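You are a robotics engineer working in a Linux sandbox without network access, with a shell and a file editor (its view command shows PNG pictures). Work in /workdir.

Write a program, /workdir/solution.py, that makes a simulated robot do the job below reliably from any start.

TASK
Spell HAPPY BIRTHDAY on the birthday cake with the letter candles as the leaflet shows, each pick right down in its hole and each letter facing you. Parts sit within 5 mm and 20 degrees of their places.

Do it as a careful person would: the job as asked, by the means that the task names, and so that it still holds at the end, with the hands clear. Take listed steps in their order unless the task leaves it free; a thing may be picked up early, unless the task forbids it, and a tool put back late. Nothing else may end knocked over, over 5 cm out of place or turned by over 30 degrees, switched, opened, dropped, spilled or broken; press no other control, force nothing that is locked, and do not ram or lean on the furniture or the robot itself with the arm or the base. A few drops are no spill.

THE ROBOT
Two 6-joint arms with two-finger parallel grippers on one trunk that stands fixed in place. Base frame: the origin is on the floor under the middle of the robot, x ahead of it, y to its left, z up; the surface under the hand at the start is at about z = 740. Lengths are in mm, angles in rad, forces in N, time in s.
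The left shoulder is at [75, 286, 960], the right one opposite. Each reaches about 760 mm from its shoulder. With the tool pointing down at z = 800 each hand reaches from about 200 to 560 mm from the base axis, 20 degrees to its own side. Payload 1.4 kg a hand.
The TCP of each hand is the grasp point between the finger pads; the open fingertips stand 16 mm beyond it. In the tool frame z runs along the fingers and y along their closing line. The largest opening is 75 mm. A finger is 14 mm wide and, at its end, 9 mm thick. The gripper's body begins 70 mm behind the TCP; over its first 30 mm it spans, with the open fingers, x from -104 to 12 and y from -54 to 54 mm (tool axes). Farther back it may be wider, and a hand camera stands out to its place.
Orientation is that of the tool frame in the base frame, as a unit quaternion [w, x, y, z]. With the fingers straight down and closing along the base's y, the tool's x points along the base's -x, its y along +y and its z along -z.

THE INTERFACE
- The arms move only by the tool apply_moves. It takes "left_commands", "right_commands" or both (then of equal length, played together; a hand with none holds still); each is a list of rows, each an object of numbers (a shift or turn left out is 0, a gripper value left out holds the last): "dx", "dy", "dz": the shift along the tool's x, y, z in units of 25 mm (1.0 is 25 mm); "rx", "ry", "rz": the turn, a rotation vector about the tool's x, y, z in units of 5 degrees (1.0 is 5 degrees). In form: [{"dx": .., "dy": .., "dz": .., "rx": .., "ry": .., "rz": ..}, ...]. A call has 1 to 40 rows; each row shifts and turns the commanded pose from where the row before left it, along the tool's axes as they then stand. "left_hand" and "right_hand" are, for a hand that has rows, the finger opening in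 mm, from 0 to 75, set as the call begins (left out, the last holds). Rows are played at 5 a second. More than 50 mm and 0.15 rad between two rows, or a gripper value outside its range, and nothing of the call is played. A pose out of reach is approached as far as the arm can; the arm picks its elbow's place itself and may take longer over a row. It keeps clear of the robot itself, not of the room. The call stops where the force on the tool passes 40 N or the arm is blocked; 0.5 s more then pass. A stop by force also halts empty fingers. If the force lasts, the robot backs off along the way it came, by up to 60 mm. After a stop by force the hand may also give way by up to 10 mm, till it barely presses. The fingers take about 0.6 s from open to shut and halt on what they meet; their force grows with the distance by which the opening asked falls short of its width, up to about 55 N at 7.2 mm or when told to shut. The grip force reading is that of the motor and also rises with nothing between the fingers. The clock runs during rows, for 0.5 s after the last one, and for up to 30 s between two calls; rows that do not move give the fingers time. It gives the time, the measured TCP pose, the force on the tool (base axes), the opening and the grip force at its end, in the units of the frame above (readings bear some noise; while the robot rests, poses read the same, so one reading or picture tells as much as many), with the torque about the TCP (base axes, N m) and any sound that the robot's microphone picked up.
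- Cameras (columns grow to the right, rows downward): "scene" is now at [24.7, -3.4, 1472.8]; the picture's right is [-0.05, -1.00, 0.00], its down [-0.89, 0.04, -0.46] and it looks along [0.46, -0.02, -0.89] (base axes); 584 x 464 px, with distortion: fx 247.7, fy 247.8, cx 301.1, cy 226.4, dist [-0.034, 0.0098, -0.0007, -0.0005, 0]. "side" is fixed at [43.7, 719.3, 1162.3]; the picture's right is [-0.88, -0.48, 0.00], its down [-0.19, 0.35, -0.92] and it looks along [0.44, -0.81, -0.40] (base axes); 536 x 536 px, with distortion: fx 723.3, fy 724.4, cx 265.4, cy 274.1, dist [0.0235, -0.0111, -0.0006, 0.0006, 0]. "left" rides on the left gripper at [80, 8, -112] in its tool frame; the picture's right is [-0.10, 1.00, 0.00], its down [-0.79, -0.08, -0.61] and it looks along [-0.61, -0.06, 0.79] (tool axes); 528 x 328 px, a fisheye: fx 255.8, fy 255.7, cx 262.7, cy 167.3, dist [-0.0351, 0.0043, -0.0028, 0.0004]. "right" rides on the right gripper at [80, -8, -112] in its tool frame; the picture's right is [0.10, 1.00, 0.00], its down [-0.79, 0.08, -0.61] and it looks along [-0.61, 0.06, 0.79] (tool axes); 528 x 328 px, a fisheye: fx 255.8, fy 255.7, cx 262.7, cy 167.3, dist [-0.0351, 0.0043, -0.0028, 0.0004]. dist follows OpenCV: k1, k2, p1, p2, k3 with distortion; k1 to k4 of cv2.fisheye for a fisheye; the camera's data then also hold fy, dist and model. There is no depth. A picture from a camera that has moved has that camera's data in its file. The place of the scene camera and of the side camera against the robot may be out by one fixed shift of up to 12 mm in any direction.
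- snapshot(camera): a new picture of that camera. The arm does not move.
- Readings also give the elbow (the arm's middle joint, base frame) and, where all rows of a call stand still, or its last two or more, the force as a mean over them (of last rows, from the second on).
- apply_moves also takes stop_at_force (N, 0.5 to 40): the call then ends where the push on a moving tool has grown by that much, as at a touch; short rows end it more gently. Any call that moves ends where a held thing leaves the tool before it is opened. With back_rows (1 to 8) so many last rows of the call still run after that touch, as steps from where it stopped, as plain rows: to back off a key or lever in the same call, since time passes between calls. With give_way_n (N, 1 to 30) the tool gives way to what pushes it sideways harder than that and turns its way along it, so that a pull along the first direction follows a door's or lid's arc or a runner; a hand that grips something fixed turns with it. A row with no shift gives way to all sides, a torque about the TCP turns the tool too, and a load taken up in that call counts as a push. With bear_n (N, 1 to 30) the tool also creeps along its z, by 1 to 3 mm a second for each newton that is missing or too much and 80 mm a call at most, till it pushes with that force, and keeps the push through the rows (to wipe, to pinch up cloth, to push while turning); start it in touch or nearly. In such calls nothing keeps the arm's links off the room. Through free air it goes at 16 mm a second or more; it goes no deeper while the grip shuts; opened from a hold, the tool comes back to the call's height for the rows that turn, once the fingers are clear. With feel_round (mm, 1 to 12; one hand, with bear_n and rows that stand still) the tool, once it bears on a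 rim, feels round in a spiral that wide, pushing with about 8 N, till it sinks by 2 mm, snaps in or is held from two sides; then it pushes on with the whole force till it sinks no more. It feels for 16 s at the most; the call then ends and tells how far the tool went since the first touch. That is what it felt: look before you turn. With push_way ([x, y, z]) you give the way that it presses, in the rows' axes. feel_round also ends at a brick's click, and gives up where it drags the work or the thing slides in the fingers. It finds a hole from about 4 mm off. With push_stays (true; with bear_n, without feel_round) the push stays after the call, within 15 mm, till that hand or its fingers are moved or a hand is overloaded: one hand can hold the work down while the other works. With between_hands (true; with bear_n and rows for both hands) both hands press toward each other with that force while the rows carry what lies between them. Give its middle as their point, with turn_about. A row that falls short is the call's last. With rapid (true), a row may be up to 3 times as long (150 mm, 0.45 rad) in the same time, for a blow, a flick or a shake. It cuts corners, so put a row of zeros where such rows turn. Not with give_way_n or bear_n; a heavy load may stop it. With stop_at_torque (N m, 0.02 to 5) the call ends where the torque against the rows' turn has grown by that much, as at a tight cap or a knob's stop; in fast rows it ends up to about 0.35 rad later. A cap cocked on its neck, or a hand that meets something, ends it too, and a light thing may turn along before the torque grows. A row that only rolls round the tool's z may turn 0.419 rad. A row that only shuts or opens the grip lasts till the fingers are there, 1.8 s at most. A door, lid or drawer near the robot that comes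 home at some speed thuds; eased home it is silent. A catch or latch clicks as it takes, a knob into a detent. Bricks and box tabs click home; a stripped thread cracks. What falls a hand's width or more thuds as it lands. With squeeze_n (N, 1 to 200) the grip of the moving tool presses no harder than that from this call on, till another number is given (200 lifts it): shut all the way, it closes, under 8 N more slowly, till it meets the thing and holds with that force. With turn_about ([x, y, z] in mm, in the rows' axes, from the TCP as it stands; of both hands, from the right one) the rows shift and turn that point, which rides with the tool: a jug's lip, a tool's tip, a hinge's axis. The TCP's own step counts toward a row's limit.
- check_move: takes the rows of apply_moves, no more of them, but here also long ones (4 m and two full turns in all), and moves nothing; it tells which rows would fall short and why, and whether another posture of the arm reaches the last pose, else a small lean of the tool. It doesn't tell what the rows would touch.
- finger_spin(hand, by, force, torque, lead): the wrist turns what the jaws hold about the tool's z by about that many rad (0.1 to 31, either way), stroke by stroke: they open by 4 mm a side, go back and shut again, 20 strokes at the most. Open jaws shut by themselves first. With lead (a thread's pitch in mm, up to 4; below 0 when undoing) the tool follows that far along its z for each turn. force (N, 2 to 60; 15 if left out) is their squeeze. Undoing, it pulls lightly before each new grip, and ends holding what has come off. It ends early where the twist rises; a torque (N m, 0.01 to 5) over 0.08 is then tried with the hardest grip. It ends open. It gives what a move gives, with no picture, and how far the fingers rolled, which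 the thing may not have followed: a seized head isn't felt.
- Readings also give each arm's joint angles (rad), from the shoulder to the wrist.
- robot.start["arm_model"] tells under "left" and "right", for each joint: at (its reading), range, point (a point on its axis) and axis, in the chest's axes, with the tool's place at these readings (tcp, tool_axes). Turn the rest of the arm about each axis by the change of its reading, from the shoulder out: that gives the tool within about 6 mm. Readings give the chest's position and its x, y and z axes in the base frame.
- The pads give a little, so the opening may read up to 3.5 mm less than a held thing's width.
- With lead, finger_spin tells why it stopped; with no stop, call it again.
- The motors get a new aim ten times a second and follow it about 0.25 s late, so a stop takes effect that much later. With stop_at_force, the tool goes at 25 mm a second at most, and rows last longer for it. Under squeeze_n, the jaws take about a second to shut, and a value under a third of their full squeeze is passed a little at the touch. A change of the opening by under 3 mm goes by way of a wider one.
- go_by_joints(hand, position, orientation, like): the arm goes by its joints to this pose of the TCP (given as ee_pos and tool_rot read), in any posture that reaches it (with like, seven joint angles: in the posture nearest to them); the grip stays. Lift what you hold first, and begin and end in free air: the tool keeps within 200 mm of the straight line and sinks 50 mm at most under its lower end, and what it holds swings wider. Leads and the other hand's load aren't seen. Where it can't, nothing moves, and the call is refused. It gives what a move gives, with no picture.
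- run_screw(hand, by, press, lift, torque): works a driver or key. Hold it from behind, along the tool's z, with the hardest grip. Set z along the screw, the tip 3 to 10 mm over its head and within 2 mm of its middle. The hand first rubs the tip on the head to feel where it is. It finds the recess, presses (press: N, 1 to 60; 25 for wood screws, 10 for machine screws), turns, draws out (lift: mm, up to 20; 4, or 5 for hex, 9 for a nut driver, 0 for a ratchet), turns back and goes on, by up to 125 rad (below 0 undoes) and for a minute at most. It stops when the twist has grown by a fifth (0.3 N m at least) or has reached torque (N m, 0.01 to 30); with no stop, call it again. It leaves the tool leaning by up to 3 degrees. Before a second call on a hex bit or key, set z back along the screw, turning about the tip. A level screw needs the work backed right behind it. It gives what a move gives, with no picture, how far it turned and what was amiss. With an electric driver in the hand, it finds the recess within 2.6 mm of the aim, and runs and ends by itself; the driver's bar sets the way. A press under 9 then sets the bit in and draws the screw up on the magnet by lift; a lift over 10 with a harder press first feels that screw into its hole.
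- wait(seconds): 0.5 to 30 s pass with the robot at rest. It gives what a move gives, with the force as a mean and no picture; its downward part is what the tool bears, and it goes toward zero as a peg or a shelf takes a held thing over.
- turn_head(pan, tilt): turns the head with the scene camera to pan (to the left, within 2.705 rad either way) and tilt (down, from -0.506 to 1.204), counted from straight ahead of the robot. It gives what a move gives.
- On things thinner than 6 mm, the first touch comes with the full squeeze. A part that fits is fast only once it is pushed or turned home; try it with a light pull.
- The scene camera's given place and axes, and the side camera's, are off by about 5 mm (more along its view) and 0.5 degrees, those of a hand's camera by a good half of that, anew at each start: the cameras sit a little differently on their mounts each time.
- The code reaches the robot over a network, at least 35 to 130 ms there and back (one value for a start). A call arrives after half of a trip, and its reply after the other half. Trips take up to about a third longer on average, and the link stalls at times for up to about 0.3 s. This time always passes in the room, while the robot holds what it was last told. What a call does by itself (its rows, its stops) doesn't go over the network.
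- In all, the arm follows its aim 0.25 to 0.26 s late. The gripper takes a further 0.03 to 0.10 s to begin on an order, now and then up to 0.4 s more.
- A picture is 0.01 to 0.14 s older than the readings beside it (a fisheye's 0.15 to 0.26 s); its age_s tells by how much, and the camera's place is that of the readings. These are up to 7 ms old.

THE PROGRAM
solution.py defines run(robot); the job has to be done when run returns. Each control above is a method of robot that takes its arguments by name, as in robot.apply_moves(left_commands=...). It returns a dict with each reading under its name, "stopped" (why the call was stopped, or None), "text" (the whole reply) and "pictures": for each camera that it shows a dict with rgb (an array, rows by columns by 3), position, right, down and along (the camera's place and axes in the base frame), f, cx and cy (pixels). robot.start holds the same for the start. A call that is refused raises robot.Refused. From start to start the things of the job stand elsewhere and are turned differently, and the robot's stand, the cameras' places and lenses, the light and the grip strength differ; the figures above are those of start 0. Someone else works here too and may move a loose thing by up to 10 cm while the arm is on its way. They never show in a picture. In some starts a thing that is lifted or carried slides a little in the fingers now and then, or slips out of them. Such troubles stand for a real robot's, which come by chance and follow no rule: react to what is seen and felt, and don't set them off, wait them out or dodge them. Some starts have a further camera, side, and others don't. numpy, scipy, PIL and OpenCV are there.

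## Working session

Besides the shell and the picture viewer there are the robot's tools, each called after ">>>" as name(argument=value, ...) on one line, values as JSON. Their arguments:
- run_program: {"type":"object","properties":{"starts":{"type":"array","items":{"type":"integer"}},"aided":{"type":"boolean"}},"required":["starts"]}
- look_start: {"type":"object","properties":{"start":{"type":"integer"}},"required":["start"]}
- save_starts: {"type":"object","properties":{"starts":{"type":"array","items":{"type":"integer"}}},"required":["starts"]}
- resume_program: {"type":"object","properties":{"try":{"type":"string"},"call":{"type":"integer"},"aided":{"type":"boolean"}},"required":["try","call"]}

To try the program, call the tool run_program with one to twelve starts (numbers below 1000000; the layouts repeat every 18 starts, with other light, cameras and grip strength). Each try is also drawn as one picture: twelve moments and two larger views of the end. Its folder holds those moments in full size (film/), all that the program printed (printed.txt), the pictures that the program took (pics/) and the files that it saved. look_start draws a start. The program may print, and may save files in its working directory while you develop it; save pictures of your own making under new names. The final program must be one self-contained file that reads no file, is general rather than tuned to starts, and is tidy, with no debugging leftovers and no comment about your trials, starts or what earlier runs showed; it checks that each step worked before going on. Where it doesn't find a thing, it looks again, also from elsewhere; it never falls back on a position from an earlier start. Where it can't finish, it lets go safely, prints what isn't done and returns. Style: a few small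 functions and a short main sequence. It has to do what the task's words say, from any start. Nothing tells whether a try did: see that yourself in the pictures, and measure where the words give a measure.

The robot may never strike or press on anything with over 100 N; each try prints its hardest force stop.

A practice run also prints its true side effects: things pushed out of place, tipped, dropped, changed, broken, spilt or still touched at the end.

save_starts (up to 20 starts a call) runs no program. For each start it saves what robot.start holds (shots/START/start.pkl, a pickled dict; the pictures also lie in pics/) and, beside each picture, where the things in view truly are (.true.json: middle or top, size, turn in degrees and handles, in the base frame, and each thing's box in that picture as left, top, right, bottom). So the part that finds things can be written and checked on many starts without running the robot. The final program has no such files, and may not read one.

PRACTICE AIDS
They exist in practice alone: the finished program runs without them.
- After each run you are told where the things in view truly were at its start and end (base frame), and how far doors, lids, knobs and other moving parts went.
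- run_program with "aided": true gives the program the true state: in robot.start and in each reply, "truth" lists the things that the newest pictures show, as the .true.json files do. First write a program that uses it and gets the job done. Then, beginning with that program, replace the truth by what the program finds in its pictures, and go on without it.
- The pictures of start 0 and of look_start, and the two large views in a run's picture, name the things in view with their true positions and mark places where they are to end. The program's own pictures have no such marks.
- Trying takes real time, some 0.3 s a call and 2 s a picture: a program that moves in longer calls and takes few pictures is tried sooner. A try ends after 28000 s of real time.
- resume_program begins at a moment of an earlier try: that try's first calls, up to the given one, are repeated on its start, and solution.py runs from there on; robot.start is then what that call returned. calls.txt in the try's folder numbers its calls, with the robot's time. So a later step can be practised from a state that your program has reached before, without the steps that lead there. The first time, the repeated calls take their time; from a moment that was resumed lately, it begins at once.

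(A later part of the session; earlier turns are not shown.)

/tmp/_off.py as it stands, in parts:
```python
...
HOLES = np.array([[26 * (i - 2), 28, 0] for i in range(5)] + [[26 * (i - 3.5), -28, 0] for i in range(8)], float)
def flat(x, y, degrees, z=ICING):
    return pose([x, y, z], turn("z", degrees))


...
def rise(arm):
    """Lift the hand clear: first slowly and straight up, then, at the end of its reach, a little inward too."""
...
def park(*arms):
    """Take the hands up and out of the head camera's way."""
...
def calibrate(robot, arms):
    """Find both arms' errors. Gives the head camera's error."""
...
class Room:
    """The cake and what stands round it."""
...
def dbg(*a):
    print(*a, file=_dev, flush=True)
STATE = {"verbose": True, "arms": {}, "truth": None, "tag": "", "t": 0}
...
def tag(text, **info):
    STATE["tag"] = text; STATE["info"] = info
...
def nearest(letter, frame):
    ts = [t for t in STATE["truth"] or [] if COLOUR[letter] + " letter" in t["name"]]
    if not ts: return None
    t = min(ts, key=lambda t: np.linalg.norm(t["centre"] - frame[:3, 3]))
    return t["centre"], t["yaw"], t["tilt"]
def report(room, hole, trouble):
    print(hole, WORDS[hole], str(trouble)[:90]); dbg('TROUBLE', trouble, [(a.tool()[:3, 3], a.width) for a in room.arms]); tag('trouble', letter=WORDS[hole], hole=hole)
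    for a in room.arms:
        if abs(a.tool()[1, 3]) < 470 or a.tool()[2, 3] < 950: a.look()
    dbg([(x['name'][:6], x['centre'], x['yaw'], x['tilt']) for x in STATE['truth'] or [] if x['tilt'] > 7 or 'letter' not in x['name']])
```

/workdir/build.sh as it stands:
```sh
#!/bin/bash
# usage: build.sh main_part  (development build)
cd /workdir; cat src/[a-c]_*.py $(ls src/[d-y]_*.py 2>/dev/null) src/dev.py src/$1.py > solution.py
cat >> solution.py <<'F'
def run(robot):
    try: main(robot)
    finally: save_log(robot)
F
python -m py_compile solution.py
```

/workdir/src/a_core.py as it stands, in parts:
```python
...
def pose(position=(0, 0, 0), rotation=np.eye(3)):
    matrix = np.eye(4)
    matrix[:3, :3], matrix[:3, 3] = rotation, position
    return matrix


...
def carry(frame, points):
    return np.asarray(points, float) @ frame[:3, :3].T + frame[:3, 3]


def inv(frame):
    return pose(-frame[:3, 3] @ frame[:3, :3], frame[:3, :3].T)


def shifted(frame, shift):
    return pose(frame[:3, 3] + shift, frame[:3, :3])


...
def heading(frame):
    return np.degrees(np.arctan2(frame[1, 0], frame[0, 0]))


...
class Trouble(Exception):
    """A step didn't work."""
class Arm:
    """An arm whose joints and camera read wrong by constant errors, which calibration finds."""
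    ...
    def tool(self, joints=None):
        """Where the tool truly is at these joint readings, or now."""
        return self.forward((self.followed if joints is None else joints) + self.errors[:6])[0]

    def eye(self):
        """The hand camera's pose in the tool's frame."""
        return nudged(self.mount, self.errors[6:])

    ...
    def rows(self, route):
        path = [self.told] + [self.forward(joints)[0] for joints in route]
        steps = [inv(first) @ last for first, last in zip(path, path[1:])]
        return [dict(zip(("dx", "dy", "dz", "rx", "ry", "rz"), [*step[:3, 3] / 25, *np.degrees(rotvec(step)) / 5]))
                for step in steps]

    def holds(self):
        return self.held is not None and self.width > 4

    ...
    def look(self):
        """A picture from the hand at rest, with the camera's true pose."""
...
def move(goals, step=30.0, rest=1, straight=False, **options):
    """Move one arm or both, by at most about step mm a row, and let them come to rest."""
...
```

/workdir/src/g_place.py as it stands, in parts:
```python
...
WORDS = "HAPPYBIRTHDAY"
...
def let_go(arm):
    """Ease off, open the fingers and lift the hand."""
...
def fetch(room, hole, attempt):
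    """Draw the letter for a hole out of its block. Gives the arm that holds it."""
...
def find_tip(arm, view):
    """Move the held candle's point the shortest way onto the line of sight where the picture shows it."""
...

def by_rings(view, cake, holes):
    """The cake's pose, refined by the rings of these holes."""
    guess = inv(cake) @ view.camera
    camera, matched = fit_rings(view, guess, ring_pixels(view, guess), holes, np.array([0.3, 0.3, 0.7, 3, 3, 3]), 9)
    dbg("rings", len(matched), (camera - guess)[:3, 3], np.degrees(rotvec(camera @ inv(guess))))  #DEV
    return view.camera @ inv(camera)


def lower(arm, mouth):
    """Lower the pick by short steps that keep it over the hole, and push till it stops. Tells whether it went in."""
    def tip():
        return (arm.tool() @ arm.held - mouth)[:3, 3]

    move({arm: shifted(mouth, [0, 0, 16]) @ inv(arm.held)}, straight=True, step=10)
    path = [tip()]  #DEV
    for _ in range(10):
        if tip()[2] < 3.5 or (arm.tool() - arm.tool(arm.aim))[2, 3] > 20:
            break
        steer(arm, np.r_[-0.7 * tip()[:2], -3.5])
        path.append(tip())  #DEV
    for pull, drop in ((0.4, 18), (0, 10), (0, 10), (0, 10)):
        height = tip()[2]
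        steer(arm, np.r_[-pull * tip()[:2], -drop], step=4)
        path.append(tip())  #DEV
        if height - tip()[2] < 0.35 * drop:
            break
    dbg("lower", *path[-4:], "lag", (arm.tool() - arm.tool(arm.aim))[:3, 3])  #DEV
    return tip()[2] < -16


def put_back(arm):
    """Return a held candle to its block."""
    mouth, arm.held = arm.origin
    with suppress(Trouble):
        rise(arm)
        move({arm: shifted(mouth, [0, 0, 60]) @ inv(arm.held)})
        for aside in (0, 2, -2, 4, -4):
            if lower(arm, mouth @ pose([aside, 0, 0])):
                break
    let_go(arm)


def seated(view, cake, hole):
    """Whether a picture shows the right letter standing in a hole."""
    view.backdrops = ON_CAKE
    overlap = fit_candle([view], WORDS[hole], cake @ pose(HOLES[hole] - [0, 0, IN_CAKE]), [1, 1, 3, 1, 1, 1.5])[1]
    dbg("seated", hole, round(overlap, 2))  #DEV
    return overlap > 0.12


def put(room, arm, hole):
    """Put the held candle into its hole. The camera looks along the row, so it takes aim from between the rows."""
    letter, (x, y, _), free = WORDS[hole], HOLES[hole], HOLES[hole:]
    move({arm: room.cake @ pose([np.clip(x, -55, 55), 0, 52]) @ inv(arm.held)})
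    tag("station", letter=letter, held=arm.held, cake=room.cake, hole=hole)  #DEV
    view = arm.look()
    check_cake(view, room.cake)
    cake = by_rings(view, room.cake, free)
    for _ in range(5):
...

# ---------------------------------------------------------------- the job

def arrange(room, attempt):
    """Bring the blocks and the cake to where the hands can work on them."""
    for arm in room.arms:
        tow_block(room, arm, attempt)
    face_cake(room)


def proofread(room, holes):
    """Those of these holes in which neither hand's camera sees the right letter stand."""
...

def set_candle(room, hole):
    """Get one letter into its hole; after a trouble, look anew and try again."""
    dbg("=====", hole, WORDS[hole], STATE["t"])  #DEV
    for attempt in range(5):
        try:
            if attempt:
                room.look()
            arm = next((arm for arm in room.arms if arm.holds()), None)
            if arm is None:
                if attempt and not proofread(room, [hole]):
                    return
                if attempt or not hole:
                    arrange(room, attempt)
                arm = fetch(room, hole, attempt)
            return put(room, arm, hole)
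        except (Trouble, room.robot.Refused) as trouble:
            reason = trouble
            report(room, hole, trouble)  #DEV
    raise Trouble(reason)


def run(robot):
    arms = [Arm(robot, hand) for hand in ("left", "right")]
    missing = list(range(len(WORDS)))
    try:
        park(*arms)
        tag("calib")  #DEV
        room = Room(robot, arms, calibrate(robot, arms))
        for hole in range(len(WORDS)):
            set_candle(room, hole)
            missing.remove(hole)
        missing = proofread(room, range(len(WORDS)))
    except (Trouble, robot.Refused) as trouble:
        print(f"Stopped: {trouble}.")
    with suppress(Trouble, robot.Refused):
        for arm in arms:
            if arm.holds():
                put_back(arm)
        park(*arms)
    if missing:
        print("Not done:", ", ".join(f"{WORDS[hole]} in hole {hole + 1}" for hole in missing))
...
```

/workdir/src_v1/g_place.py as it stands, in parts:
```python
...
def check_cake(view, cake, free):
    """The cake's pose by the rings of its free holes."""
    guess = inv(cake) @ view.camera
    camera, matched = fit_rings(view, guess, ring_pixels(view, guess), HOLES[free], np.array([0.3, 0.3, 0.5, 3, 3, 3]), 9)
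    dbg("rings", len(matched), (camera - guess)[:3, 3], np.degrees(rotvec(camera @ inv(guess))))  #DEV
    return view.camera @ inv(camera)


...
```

```bash
cd /workdir && python - <<'E'
p='src/g_place.py'; s=open(p).read()
s=s.replace("return tip()[2] < -16","return tip()[2] < -13")
s=s.replace('''def by_rings(view, cake, holes):''','''def feel_tip(arm, camera):
    """Move the held candle's point along the line of sight to the icing, given the camera's pose over it."""
    ray = carry(inv(arm.eye()), arm.held[:3, 3])
    share = np.clip(-camera[2, 3] / (camera[2, :3] @ ray), 0.94, 1.06)
    dbg("MISS", (share - 1) * np.linalg.norm(ray), nearest(STATE["info"]["letter"], arm.tool()))  #DEV
    arm.held = pose(carry(arm.eye(), share * ray), arm.held[:3, :3])


def by_rings(view, cake, holes):''')
a=s.index('def put(room'); b=s.index('# ---------------------------------------------------------------- the job')
s=s[:a]+'''def insert(arm, cake, hole):
    """Get the held pick right down into its hole. Gives the cake's pose as last seen.
    The hand's camera looks along the row, so it takes aim from between the rows."""
    (x, y, _), free = HOLES[hole], HOLES[hole:]
    for _ in range(4):
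        move({arm: cake @ pose([x, y - 20 * np.sign(y), 14]) @ inv(arm.held)}, straight=True, step=15)
        tag("aisle", letter=WORDS[hole], held=arm.held, cake=cake, hole=hole)  #DEV
        view = arm.look()
        find_tip(arm, view)
        cake = by_rings(view, cake, free)
        if lower(arm, cake @ pose(HOLES[hole])):
            return cake
        tag("miss", letter=WORDS[hole], held=arm.held, cake=cake, hole=hole)  #DEV
        view = arm.look()
        feel_tip(arm, inv(by_rings(view, cake, free)) @ view.camera)
        rise(arm)
    raise Trouble("the pick doesn't find its hole")


def put(room, arm, hole):
    """Carry the held candle over the cake, set it in its hole and see that it stands there."""
    move({arm: room.cake @ pose([np.clip(HOLES[hole, 0], -55, 55), 0, 52]) @ inv(arm.held)})
    tag("station", letter=WORDS[hole], held=arm.held, cake=room.cake, hole=hole)  #DEV
    view = arm.look()
    check_cake(view, room.cake)
    cake = insert(arm, by_rings(view, room.cake, HOLES[hole:]), hole)
    let_go(arm)
    room.cake = flat(*cake[:2, 3], heading(cake))
    tag("up", letter=WORDS[hole], cake=cake, hole=hole)  #DEV
    if not seated(arm.look(), cake, hole):
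        raise Trouble(f"the {WORDS[hole]} doesn't stand in its hole")
    dbg("placed", nearest(WORDS[hole], cake @ pose(HOLES[hole])))  #DEV


'''+s[b:]
a=s.index('def set_candle')
s=s[:a]+'''def set_candle(room, hole):
    """Get one letter into its hole. After a trouble, look anew and try again; at length, with a fresh grip."""
    dbg("=====", hole, WORDS[hole], STATE["t"])  #DEV
    for attempt in range(6):
        try:
            if attempt == 3:
                put_back(*room.arms)
            if attempt:
                room.look()
            arm = next((arm for arm in room.arms if arm.holds()), None)
            if arm is None:
                if attempt and not proofread(room, [hole]):
                    return
                if attempt or not hole:
                    arrange(room, attempt)
                arm = fetch(room, hole, attempt)
            return put(room, arm, hole)
        except (Trouble, room.robot.Refused) as trouble:
            reason = trouble
            report(room, hole, trouble)  #DEV
    raise Trouble(reason)


def run(robot):
    arms = [Arm(robot, hand) for hand in ("left", "right")]
    missing = list(range(len(WORDS)))
    try:
        park(*arms)
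        tag("calib")  #DEV
        room = Room(robot, arms, calibrate(robot, arms))
        for hole in range(len(WORDS)):
            set_candle(room, hole)
            missing.remove(hole)
        missing = proofread(room, range(len(WORDS)))
    except (Trouble, robot.Refused) as trouble:
        print(f"Stopped: {trouble}.")
    with suppress(Trouble, robot.Refused):
        put_back(*arms)
        park(*arms)
    if missing:
        print("Not done:", ", ".join(f"{WORDS[hole]} in hole {hole + 1}" for hole in missing))
    else:
        print("The cake reads HAPPY BIRTHDAY.")
'''
a=s.index('def put_back'); b=s.index('def seated')
s=s[:a]+'''def put_back(*arms):
    """Return any held candle to its block."""
    for arm in filter(Arm.holds, arms):
        mouth, arm.held = arm.origin
        with suppress(Trouble):
            rise(arm)
            move({arm: shifted(mouth, [0, 0, 60]) @ inv(arm.held)})
            for aside in (0, 2, -2, 4, -4):
                if lower(arm, mouth @ pose([aside, 0, 0])):
                    break
        let_go(arm)


'''+s[b:]
open(p,'w').write(s)
E
./build.sh exp10
```

```text
(no output)
```

>>> run_program(starts=[48,34], aided=true)

```text
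start 48: the program ran to its end; ended at 873 s after 633 calls; force stops 0; side effects: none; picture: runs/023_start48/film.png
truly, at the start (base frame, mm): birthday cake middle [380.0, 91.0, 785.0], turned -92.0 degrees; red letter candle middle [446.0, -152.0, 779.0], turned -96.0 degrees; yellow letter candle middle [397.0, 319.0, 779.0], turned -62.0 degrees; blue letter candle middle [435.0, 398.0, 779.0], turned -62.0 degrees; blue letter candle middle [519.0, -132.0, 779.0], turned -96.0 degrees; green letter candle middle [373.0, 365.0, 779.0], turned -62.0 degrees; orange letter candle middle [460.0, 352.0, 779.0], turned -62.0 degrees; purple letter candle middle [435.0, -254.0, 779.0], turned -96.0 degrees; teal letter candle middle [349.0, 411.0, 779.0], turned -62.0 degrees; pink letter candle middle [507.0, -236.0, 779.0], turned -96.0 degrees; red letter candle middle [410.0, 444.0, 779.0], turned -62.0 degrees; brown letter candle middle [453.0, -99.0, 779.0], turned -96.0 degrees; yellow letter candle middle [513.0, -184.0, 779.0], turned -96.0 degrees; green letter candle middle [441.0, -202.0, 779.0], turned -96.0 degrees; pale candle block middle [418.0, 388.0, 755.0], turned -62.0 degrees; dark candle block middle [494.0, -182.0, 755.0], turned -96.0 degrees
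truly, at the end (base frame, mm): birthday cake middle [380.0, 91.0, 785.0], turned -92.0 degrees; red letter candle middle [350.0, 78.0, 807.0], turned -114.0 degrees; yellow letter candle middle [408.0, 116.0, 807.0], turned -92.0 degrees; blue letter candle middle [407.0, 91.0, 807.0], turned -92.0 degrees; blue letter candle middle [406.0, 65.0, 807.0], turned -92.0 degrees; green letter candle middle [405.0, 36.0, 807.0], turned -92.0 degrees; orange letter candle middle [352.0, 184.0, 807.0], turned -91.0 degrees; purple letter candle middle [352.0, 157.0, 807.0], turned -92.0 degrees; teal letter candle middle [350.0, 133.0, 807.0], turned -78.0 degrees; pink letter candle middle [351.0, 106.0, 807.0], turned -92.0 degrees; red letter candle middle [409.0, 144.0, 807.0], turned -92.0 degrees; brown letter candle middle [349.0, 53.0, 807.0], turned -92.0 degrees; yellow letter candle middle [348.0, 27.0, 807.0], turned -92.0 degrees; green letter candle middle [347.0, 0.0, 807.0], turned -92.0 degrees; pale candle block middle [418.0, 388.0, 755.0], turned -62.0 degrees
The cake reads HAPPY BIRTHDAY.

start 34: the program ran to its end; ended at 934 s after 688 calls; force stops 0; side effects: none; picture: runs/023_start34/film.png
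truly, at the start (base frame, mm): birthday cake middle [398.0, -52.0, 785.0], turned -83.0 degrees; red letter candle middle [371.0, -319.0, 779.0], turned -94.0 degrees; yellow letter candle middle [342.0, 255.0, 779.0], turned -88.0 degrees; blue letter candle middle [410.0, 309.0, 779.0], turned -88.0 degrees; blue letter candle middle [443.0, -296.0, 779.0], turned -94.0 degrees; green letter candle middle [340.0, 307.0, 779.0], turned -88.0 degrees; orange letter candle middle [413.0, 257.0, 779.0], turned -88.0 degrees; purple letter candle middle [364.0, -422.0, 779.0], turned -94.0 degrees; teal letter candle middle [339.0, 359.0, 779.0], turned -88.0 degrees; pink letter candle middle [436.0, -400.0, 779.0], turned -94.0 degrees; red letter candle middle [408.0, 361.0, 779.0], turned -88.0 degrees; brown letter candle middle [375.0, -266.0, 779.0], turned -94.0 degrees; yellow letter candle middle [439.0, -348.0, 779.0], turned -94.0 degrees; green letter candle middle [367.0, -370.0, 779.0], turned -94.0 degrees; dark candle block middle [420.0, -348.0, 755.0], turned -94.0 degrees; pale candle block middle [391.0, 308.0, 755.0], turned -88.0 degrees
truly, at the end (base frame, mm): birthday cake middle [398.0, 20.0, 785.0], turned -89.0 degrees; red letter candle middle [369.0, 6.0, 807.0], turned -91.0 degrees; yellow letter candle middle [425.0, 47.0, 807.0], turned -88.0 degrees; blue letter candle middle [425.0, 22.0, 807.0], turned -89.0 degrees; blue letter candle middle [426.0, -5.0, 807.0], turned -89.0 degrees; green letter candle middle [427.0, -33.0, 807.0], turned -89.0 degrees; orange letter candle middle [366.0, 113.0, 807.0], turned -89.0 degrees; purple letter candle middle [367.0, 85.0, 807.0], turned -89.0 degrees; teal letter candle middle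 [367.0, 61.0, 807.0], turned -87.0 degrees; pink letter candle middle [368.0, 34.0, 807.0], turned -89.0 degrees; red letter candle middle [424.0, 75.0, 807.0], turned -88.0 degrees; brown letter candle middle [369.0, -21.0, 807.0], turned -89.0 degrees; yellow letter candle middle [370.0, -45.0, 807.0], turned -88.0 degrees; green letter candle middle [369.0, -72.0, 807.0], turned -89.0 degrees; dark candle block middle [419.0, -347.0, 755.0], turned -94.0 degrees; pale candle block middle [390.0, 308.0, 755.0], turned -88.0 degrees
The cake reads HAPPY BIRTHDAY.
```

```bash
cd /workdir && cat build.sh && wc -l src/*.py && grep -c '#DEV' src/*.py
```

```text
#!/bin/bash
# usage: build.sh main_part  (development build)
cd /workdir; cat src/[a-c]_*.py $(ls src/[d-y]_*.py 2>/dev/null) src/dev.py src/$1.py > solution.py
cat >> solution.py <<'F'
def run(robot):
    try: main(robot)
    finally: save_log(robot)
F
python -m py_compile solution.py
  322 src/a_core.py
  119 src/b_cake.py
  133 src/c_calib.py
   53 src/d_table.py
   38 src/dev.py
  166 src/e_turn.py
   12 src/exp10.py
   26 src/exp2.py
   36 src/exp3.py
   22 src/exp4.py
   15 src/exp5.py
   22 src/exp6.py
   23 src/exp7.py
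   14 src/exp8.py
    4 src/exp9.py
  118 src/f_candle.py
  309 src/g_place.py
 1432 total
src/a_core.py:5
src/b_cake.py:1
src/c_calib.py:2
src/d_table.py:0
src/dev.py:0
src/e_turn.py:3
src/exp10.py:0
src/exp2.py:0
src/exp3.py:0
src/exp4.py:0
src/exp5.py:0
src/exp6.py:0
src/exp7.py:0
src/exp8.py:0
src/exp9.py:0
src/f_candle.py:2
src/g_place.py:25
```

```bash
cd /workdir && cat src/a_core.py src/b_cake.py
```

```text
from contextlib import suppress
from functools import cached_property
from itertools import product

import cv2
import numpy as np
from scipy import ndimage
from scipy.optimize import least_squares
from scipy.spatial.transform import Rotation

JOINTS = [0, 1, 3, 4, 5, 6]
PLAY = np.radians([0.14, 0, 0, 0, 0, 0])
WHITE = np.float32([1.07, 1, 0.9])
STIFFNESS = np.array([80e3, 80e3, 80e3, 10e3, 10e3, 10e3])  # N mm a radian


# ---------------------------------------------------------------- poses (4 x 4 matrices, mm)

def pose(position=(0, 0, 0), rotation=np.eye(3)):
    matrix = np.eye(4)
    matrix[:3, :3], matrix[:3, 3] = rotation, position
    return matrix


def turn(axis, degrees):
    return cv2.Rodrigues(np.radians(degrees) * np.eye(3)["xyz".index(axis)])[0]


def rotvec(rotation):
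    return Rotation.from_matrix(rotation[:3, :3]).as_rotvec()


def carry(frame, points):
    return np.asarray(points, float) @ frame[:3, :3].T + frame[:3, 3]


def inv(frame):
    return pose(-frame[:3, 3] @ frame[:3, :3], frame[:3, :3].T)


def shifted(frame, shift):
    return pose(frame[:3, 3] + shift, frame[:3, :3])


def nudged(frame, change):
    """The frame turned in its place (degrees) and shifted (mm)."""
    return pose(frame[:3, 3] + change[3:], cv2.Rodrigues(np.radians(change[:3]))[0] @ frame[:3, :3])


def heading(frame):
    return np.degrees(np.arctan2(frame[1, 0], frame[0, 0]))


def wrap(degrees):
    return (degrees + 180) % 360 - 180


def attitude(yaw, lean=0.0, roll=0.0):
    """Fingers down, the hand camera looking toward yaw, the hand leaning back toward its camera."""
    return turn("z", yaw) @ turn("x", roll) @ turn("y", -lean) @ np.diag([-1.0, 1.0, -1.0])


def blend(first, last, share):
    swing = cv2.Rodrigues(rotvec(inv(first) @ last) * share)[0]
    return pose(first[:3, 3] + share * (last[:3, 3] - first[:3, 3]), first[:3, :3] @ swing)


def eased(count):
    share = np.arange(1, count + 1) / count
    return (share + (1 - np.cos(np.pi * share)) / 2) / 2


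# ---------------------------------------------------------------- arms

class Trouble(Exception):
    """A step didn't work."""


class Arm:
    """An arm whose joints and camera read wrong by constant errors, which calibration finds."""

    def __init__(self, robot, hand):
        self.robot, self.hand, self.side = robot, hand, 1 if hand == "left" else -1
        model, chest = robot.start["arm_model"][hand], np.array(robot.start["chest position"])
        self.zero, self.limits, self.pivots, self.axes = (
            np.array(model[key])[JOINTS] for key in ("at", "range", "point", "axis"))
        self.pivots = self.pivots + chest
        self.home = pose(chest + model["tcp"], Rotation.from_matrix(np.transpose(model["tool_axes"])).as_matrix())
        self.errors, self.white = np.zeros(12), WHITE
        self.held = None  # a held candle's pose in the tool's frame
        self.origin = None  # the mouth of the hole that it came from, and how it was held there
        self.joints = self.followed = self.zero
        self.note(robot.start)
        self.aim, self.told = self.joints, self.read
        self.mount = inv(self.read) @ View(robot.start["pictures"][hand]).camera

    def note(self, reply):
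        w, x, y, z = reply[self.hand + "_tool_rot"]
        self.read = pose(reply[self.hand + "_ee_pos"], Rotation.from_quat([x, y, z, w]).as_matrix())
        self.joints = np.array(reply[self.hand + "_joint angles"])[JOINTS]
        self.followed = np.clip(self.followed, self.joints - PLAY, self.joints + PLAY)
        self.force = np.array(reply[self.hand + "_wrist_force"])  #DEV
        self.width = reply[self.hand + "_width"]

    def forward(self, angles):
        """The tool's pose and its Jacobian at these true joint angles."""
        frame, axes, pivots = np.eye(4), [], []
        for axis, pivot, angle in zip(self.axes, self.pivots, angles - self.zero):
            axes.append(frame[:3, :3] @ axis)
            pivots.append(carry(frame, pivot))
            swing = cv2.Rodrigues(axis * angle)[0]
            frame = frame @ pose(pivot - swing @ pivot, swing)
        frame = frame @ self.home
        return frame, np.vstack([np.cross(axes, frame[:3, 3] - pivots).T, np.transpose(axes)])

    def tool(self, joints=None):
        """Where the tool truly is at these joint readings, or now."""
        return self.forward((self.followed if joints is None else joints) + self.errors[:6])[0]

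    def eye(self):
        """The hand camera's pose in the tool's frame."""
        return nudged(self.mount, self.errors[6:])

    def solve(self, goal, margin=0.02):
        """Joint readings that put the tool at a true pose, or None if it is out of reach."""
        low, high = self.limits[:, 0] + margin, self.limits[:, 1] - margin
        low[2] = max(low[2], 0.2 + margin)
        toward = goal[:2, 3] - self.pivots[0, :2]
        bearing = np.arctan2(toward[1], toward[0])
        roll = np.radians(wrap(heading(goal) + 180 - np.degrees(bearing)))
        joints = np.clip([-self.side * bearing, 0.6, 1.4, 1.0, 1.57, self.side * roll], low, high)
        weight = np.array([1, 1, 1, 200, 200, 200.0])
        for _ in range(25):
            frame, jacobian = self.forward(joints + self.errors[:6])
            error = np.r_[goal[:3, 3] - frame[:3, 3], rotvec(goal @ inv(frame))] * weight
            if np.linalg.norm(error) < 0.1:
                return joints
            jacobian = jacobian * weight[:, None]
            step = np.linalg.solve(jacobian.T @ jacobian + 25 * np.eye(6), jacobian.T @ error)
            joints = np.clip(joints + step * min(1, 0.4 / np.abs(step).max()), low, high)
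        return None

    def angles(self, goal):
        joints = self.solve(goal, 0.0)
        if joints is None:
            raise Trouble(f"the {self.hand} hand can't reach {goal[:3, 3].round()}")
        return joints

    def pressing(self, joints, force):
        """The command that keeps the soft arm at these joint readings while the tool pushes with this force."""
        return joints + force @ self.forward(joints)[1][:3] / STIFFNESS

    def route(self, goal, shares, straight):
        """Joint readings on the way to the goal: in a straight line, or with all joints turning evenly."""
        if straight:
            return [self.angles(blend(self.tool(self.aim), goal, share)) for share in shares]
        return list(self.aim + np.outer(shares, self.angles(goal) - self.aim))

    def rows(self, route):
        path = [self.told] + [self.forward(joints)[0] for joints in route]
        steps = [inv(first) @ last for first, last in zip(path, path[1:])]
        return [dict(zip(("dx", "dy", "dz", "rx", "ry", "rz"), [*step[:3, 3] / 25, *np.degrees(rotvec(step)) / 5]))
                for step in steps]

    def holds(self):
        return self.held is not None and self.width > 4

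    def relearn(self):
        """In free air the command is where the arm is, whatever became of it in a move that was cut short."""
        self.aim, self.told = self.joints, self.read

    def look(self):
        """A picture from the hand at rest, with the camera's true pose."""
        reply = self.robot.wait(seconds=0.5)
        self.note(reply)
        trace_move(self, reply)  #DEV
        view = snap(self.robot, self.hand)
        view.camera, view.white = self.tool() @ self.eye(), self.white
        return view


def play(routes, opening=None, **options):
    """Lead the arms along their lists of joint readings."""
    if opening is not None:
        options.update({arm.hand + "_hand": opening for arm in routes})
    for first in range(0, max(map(len, routes.values())), 40):
        rows = {arm.hand + "_commands": arm.rows(route[first:first + 40]) for arm, route in routes.items()}
        reply = next(iter(routes)).robot.apply_moves(**rows, **options)
        halted = bool(reply["stopped"]) or "short by" in reply["text"]
        for arm in routes:
            arm.note(reply)
            arm.aim = routes[arm][first:first + 40][-1]
            arm.told = arm.forward(arm.aim)[0]
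            trace_move(arm, reply)  #DEV
            if halted:
                arm.relearn()
        if halted:
            raise Trouble(f"a move was cut short ({reply['stopped'] or 'out of reach'})")


def passes(routes):
    """Whether the robot would follow these routes without falling short."""
    rows = {}
    for arm, route in routes.items():
        legs = np.linspace([arm.aim] + route[:-1], route, min(40 // len(route), 6) + 1, axis=1)[:, 1:]
        rows[arm.hand + "_commands"] = arm.rows(legs.reshape(-1, 6))
    text = next(iter(routes)).robot.check_move(**rows)["text"]
    if "short by" in text: STATE["checks"] = STATE.get("checks", 0) + 1  #DEV
    return "short by" not in text


def strides(arm, route, step):
    """The longest leg of a route, counted in rows of at most step mm."""
    path = [arm.forward(joints)[0] for joints in route]
    legs = [inv(first) @ last for first, last in zip(path, path[1:])]
    return max(max(np.linalg.norm(leg[:3, 3]) / step, np.linalg.norm(rotvec(leg)) / 0.13) for leg in legs)


def move(goals, step=30.0, rest=1, straight=False, **options):
    """Move one arm or both, by at most about step mm a row, and let them come to rest."""
    count = 1
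    while True:
        routes = {arm: arm.route(goal, eased(count), straight) for arm, goal in goals.items()}
        excess = max(strides(arm, [arm.aim] + route, step) for arm, route in routes.items())
        if excess <= 1:
            return play({arm: route + route[-1:] * rest for arm, route in routes.items()}, **options)
        count = int(np.ceil(count * excess))


def reach(arm, goal, *beyond, **options):
    """Go to a pose, if need be by a detour round the body, provided that the arm can go on to those beyond."""
    now = arm.tool(arm.aim)
    ahead = pose(np.maximum(now[:3, 3], [320, -np.inf, 940]), now[:3, :3])
    aside = pose([350, 300 * arm.side, 960], attitude(-45 * arm.side, 10))
    for stops in ([goal], [ahead, goal], [ahead, aside, goal]):
        route = [arm.solve(stop, 0.05) for stop in (*stops, *beyond)]
        if all(joints is not None for joints in route) and passes({arm: route}):
            for stop in stops:
                move({arm: stop}, **options)
            return True
    return False


def fingers(arm, opening, **options):
    """Open or shut the fingers, and go on if a jolt halts them."""
    for _ in range(3):
        with suppress(Trouble):
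            return play({arm: [arm.aim] * 4}, opening, **options)


def steer(arm, error, **options):
    """Shift the command by the tool's error, whatever the lag between the two."""
    move({arm: shifted(arm.tool(arm.aim), error)}, straight=True, **options)


def settle(arm, goal, within=1.0):
    """Work the soft arm onto a pose near by."""
    for _ in range(4):
        if np.linalg.norm(goal[:3, 3] - arm.tool()[:3, 3]) < within:
            break
        move({arm: arm.tool(arm.aim + 0.8 * (arm.angles(goal) - arm.followed))})


# ---------------------------------------------------------------- cameras

class View:
    """A picture and the pose of its camera."""

    def __init__(self, picture):
        self.rgb, self.fisheye = np.asarray(picture["rgb"]), picture["model"] == "fisheye"
        self.focal = np.array([picture["f"], picture["fy"]])
        self.centre = np.array([picture["cx"], picture["cy"]])
        self.dist = np.array(picture["dist"], float)
        axes = np.transpose([picture["right"], picture["down"], picture["along"]])
        self.camera = pose(picture["position"], Rotation.from_matrix(axes).as_matrix())
        self.log = np.log(self.rgb.astype(np.float32) + 10)
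        self.white, self.backdrops = WHITE, ON_CAKE + WOODS

    @cached_property
    def tints(self):
        return tints(self)

    def pixels(self, points, camera):
        """Where points show, given the camera's pose in their frame."""
        x, y, z = np.moveaxis(carry(inv(camera), points), -1, 0)
        k = self.dist
        if self.fisheye:
            radius = np.hypot(x, y) + 1e-9
            angle = np.arctan2(radius, z)
            scale = angle * np.polyval([*k[::-1], 1], np.minimum(angle, 1.3) ** 2) / radius
            return np.stack([x * scale, y * scale], -1) * self.focal + self.centre
        x, y = x / np.maximum(z, 1), y / np.maximum(z, 1)
        r2 = np.minimum(x * x + y * y, 4)
        scale = np.polyval([k[4], k[1], k[0], 1], r2)
        return np.stack([x * scale + 2 * k[2] * x * y + k[3] * (r2 + 2 * x * x),
                         y * scale + 2 * k[3] * x * y + k[2] * (r2 + 2 * y * y)], -1) * self.focal + self.centre

    def rays(self, pixels, camera):
        undistort = cv2.fisheye.undistortPoints if self.fisheye else cv2.undistortPoints
        flat = ((np.reshape(pixels, (-1, 1, 2)) - self.centre) / self.focal).astype(float)
        rays = np.c_[undistort(flat, np.eye(3), self.dist).reshape(-1, 2), np.ones(len(flat))]
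        return rays / np.linalg.norm(rays, axis=1, keepdims=True) @ camera[:3, :3].T

    def on_level(self, pixels, camera, z):
        rays = self.rays(pixels, camera)
        return camera[:3, 3] + rays * (z - camera[2, 3]) / rays[:, 2:]

    def sample(self, image, points, camera):
        """The image's values at a grid of points; 0 outside the picture."""
        return cv2.remap(image, self.pixels(points, camera).astype(np.float32), None, cv2.INTER_LINEAR)


def grid(half_x, half_y, step, z=0.0):
    x, y = np.meshgrid(np.arange(-half_x, half_x + step / 2, step), np.arange(-half_y, half_y + step / 2, step))
    return np.stack([x, y, np.full_like(x, z, float)], -1)


def snap(robot, camera):
    reply = robot.snapshot(camera=camera)
    trace_snap(camera, reply)  #DEV
    return View(reply["pictures"][camera])



# ---------------------------------------------------------------- finding the cake
# The cake's frame: x along the writing, y toward the strawberries, z up from the icing.

TABLE, BLOCK_TOP, ICING, CLEAR = 740.0, 770.0, 800.0, 905.0
BOARD = np.array([135.0, 85.0])
HOLES = np.array([[26 * (i - 2), 28, 0] for i in range(5)] + [[26 * (i - 3.5), -28, 0] for i in range(8)], float)


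def flat(x, y, degrees, z=ICING):
    return pose([x, y, z], turn("z", degrees))


def peaks(score, least, size):
    """Sub-pixel places (column, row) of the local maxima, the highest first."""
    rows, columns = np.nonzero(((score == ndimage.maximum_filter(score, size)) & (score > least))[1:-1, 1:-1])
    found = []
    for r, c in sorted(zip(rows + 1, columns + 1), key=lambda at: -score[at]):
        lines = score[r, c - 1:c + 2], score[r - 1:r + 2, c]
        found.append([c, r] + np.array([(a - b) / (2 * (a + b - 2 * m) - 1e-9) for a, m, b in lines]))
    return np.reshape(found, (-1, 2))


def cake_pattern(points, lean):
    """How pink the cake's top is at these points, seen from a direction that leans so."""
    edge = np.max(np.abs(points[..., :2] - [0, 1.4]) - [115.6, 66.8], -1)
    pink = 0.5 * np.exp(-(edge / 4.5) ** 2)
    for hole in HOLES:
        pink += 0.4 * np.exp(-np.sum((points - hole) ** 2, -1) / 36)
    for x in (-92, 92):
        pink += 0.8 * (np.linalg.norm(points[..., :2] - [x, 41] - 12 * lean, axis=-1) < 13)
    return pink.astype(np.float32), edge < 10


def match_cake(view, frame, reach, step, turns):
    """The best match of the cake's rim, rings and strawberries near a pose: its strength, likeness and pose."""
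    pinkness = np.clip(view.log @ np.float32([1, -2, 1]), -0.3, 0.8)
    seen = view.sample(pinkness, carry(frame, grid(144 + reach, 144 + reach, step)), view.camera)
    ray = (frame[:3, 3] - view.camera[:3, 3]) @ frame[:3, :3]
    patch, found = grid(144, 144, step), []
    for degrees in turns:
        spin = turn("z", degrees)
        pattern, mask = cake_pattern(patch @ spin, (ray @ spin)[:2] / max(-ray[2], 1))
        kernel = (pattern - pattern[mask].mean()) * mask
        score = cv2.matchTemplate(seen, kernel / np.sum(kernel ** 2), cv2.TM_CCORR)
        r, c = np.unravel_index(score.argmax(), score.shape)
        likeness = np.corrcoef(seen[r:r + len(mask), c:c + len(mask)][mask], pattern[mask])[0, 1]
        found.append((score[r, c], likeness, frame @ flat(c * step - reach, r * step - reach, degrees, 0)))
    return max(found, key=lambda fit: fit[0])


def spot_cake(view):
    """The cake's pose, or None if it isn't in this view."""
    _, _, rough = match_cake(view, flat(420, 0, 0), 216, 4, range(0, 360, 4))
    _, likeness, cake = match_cake(view, rough, 9, 1.5, np.arange(-4, 4.1, 0.5))
    return cake if likeness > 0.4 else None


def check_cake(view, cake):
    """Make sure that the cake matches about as well at this pose as anywhere round it."""
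    here = match_cake(view, cake, 9, 1.5, (-2, 0, 2))[0]
    dbg("check", round(here, 2), round(match_cake(view, cake, 120, 3, range(-45, 46, 3))[0], 2))  #DEV
    if here < 0.8 * match_cake(view, cake, 120, 3, range(-45, 46, 3))[0]:
        raise Trouble("the cake has moved")


def ring_pixels(view, camera):
    """The middles of the red rings in full view, sharp or blurred, given the camera's pose in the cake's frame."""
    step, half = 0.75, np.array([165.0, 105.0])
    red = view.sample(view.log[..., 0] - view.log[..., 1], grid(*half, step), camera)
    radius, scores = np.linalg.norm(grid(10.5, 10.5, step), axis=-1), []
    for width in (1.9, 3.6):
        ring = np.exp(-((radius - 4.4) / width) ** 2).astype(np.float32)
        contrast = cv2.matchTemplate(red, ring, cv2.TM_CCOEFF) / (ring.var() * ring.size)
        scores.append(cv2.matchTemplate(red, ring, cv2.TM_CCOEFF_NORMED) * (contrast > 0.12))
    spots = peaks(np.max(scores, 0), 0.83, 11) * step + 10.5 - half
    return view.pixels(np.c_[spots, np.zeros(len(spots))], camera)


def fit_rings(view, guess, rings, holes, spread, gate):
    """The camera's pose in the cake's frame that puts the rings on the holes, and the holes that agree."""
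    change = np.zeros(6)
    if not len(rings) or not len(holes):
        return guess, holes[:0]
    for gate in (gate, gate, 2.5):
        gaps = np.linalg.norm(view.on_level(rings, nudged(guess, change), 0)[:, None] - holes, axis=2)
        near = gaps.min(1) < gate
        matched, spots = holes[gaps.argmin(1)[near]], rings[near]
        fit = least_squares(lambda c: np.r_[(view.pixels(matched, nudged(guess, c)) - spots).ravel() / 0.2, c / spread],
                            change, loss="soft_l1")
        change = fit.x
    return nudged(guess, change), matched[np.linalg.norm(fit.fun[:-6].reshape(-1, 2), axis=1) < 3]


def likely_shifts(spots):
    """A few distinct shifts that put many of these spots on holes."""
    shifts = (HOLES[:, None] - spots).reshape(-1, 3)
    votes = np.exp(-np.sum((shifts[:, None] - shifts) ** 2, 2) / 50).sum(1)
    found = []
    for shift in shifts[np.argsort(-votes)]:
        if np.linalg.norm(shift) < 70 and all(np.linalg.norm(shift - other) > 7 for other in found):
            found.append(shift)
    return found[:4]


def sight_cake(view, guess):
    """The camera's pose over the empty cake from a rough guess, or None if the rings don't settle it."""
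    spread, fits = np.array([5, 5, 5, 30, 30, 30]), []
    for camera in (shifted(guess, [0, 0, z]) for z in (-40, -20, 0, 20)):
        rings = ring_pixels(view, camera)
        if len(rings) >= 8:
            fits += [fit_rings(view, shifted(camera, shift), rings, HOLES, spread, 10)
                     for shift in likely_shifts(view.on_level(rings, camera, 0))]
    camera, matched = max(fits, key=lambda fit: len(fit[1]), default=(None, []))
    if len(matched) < 8 or any(len(m) == len(matched) and np.linalg.norm(c - camera) > 12 for c, m in fits):
        return None
    camera, matched = fit_rings(view, camera, ring_pixels(view, camera), HOLES, spread, 3)
    return camera if min(np.sum(matched[:, 1] > 0), np.sum(matched[:, 1] < 0)) >= 2 else None
```

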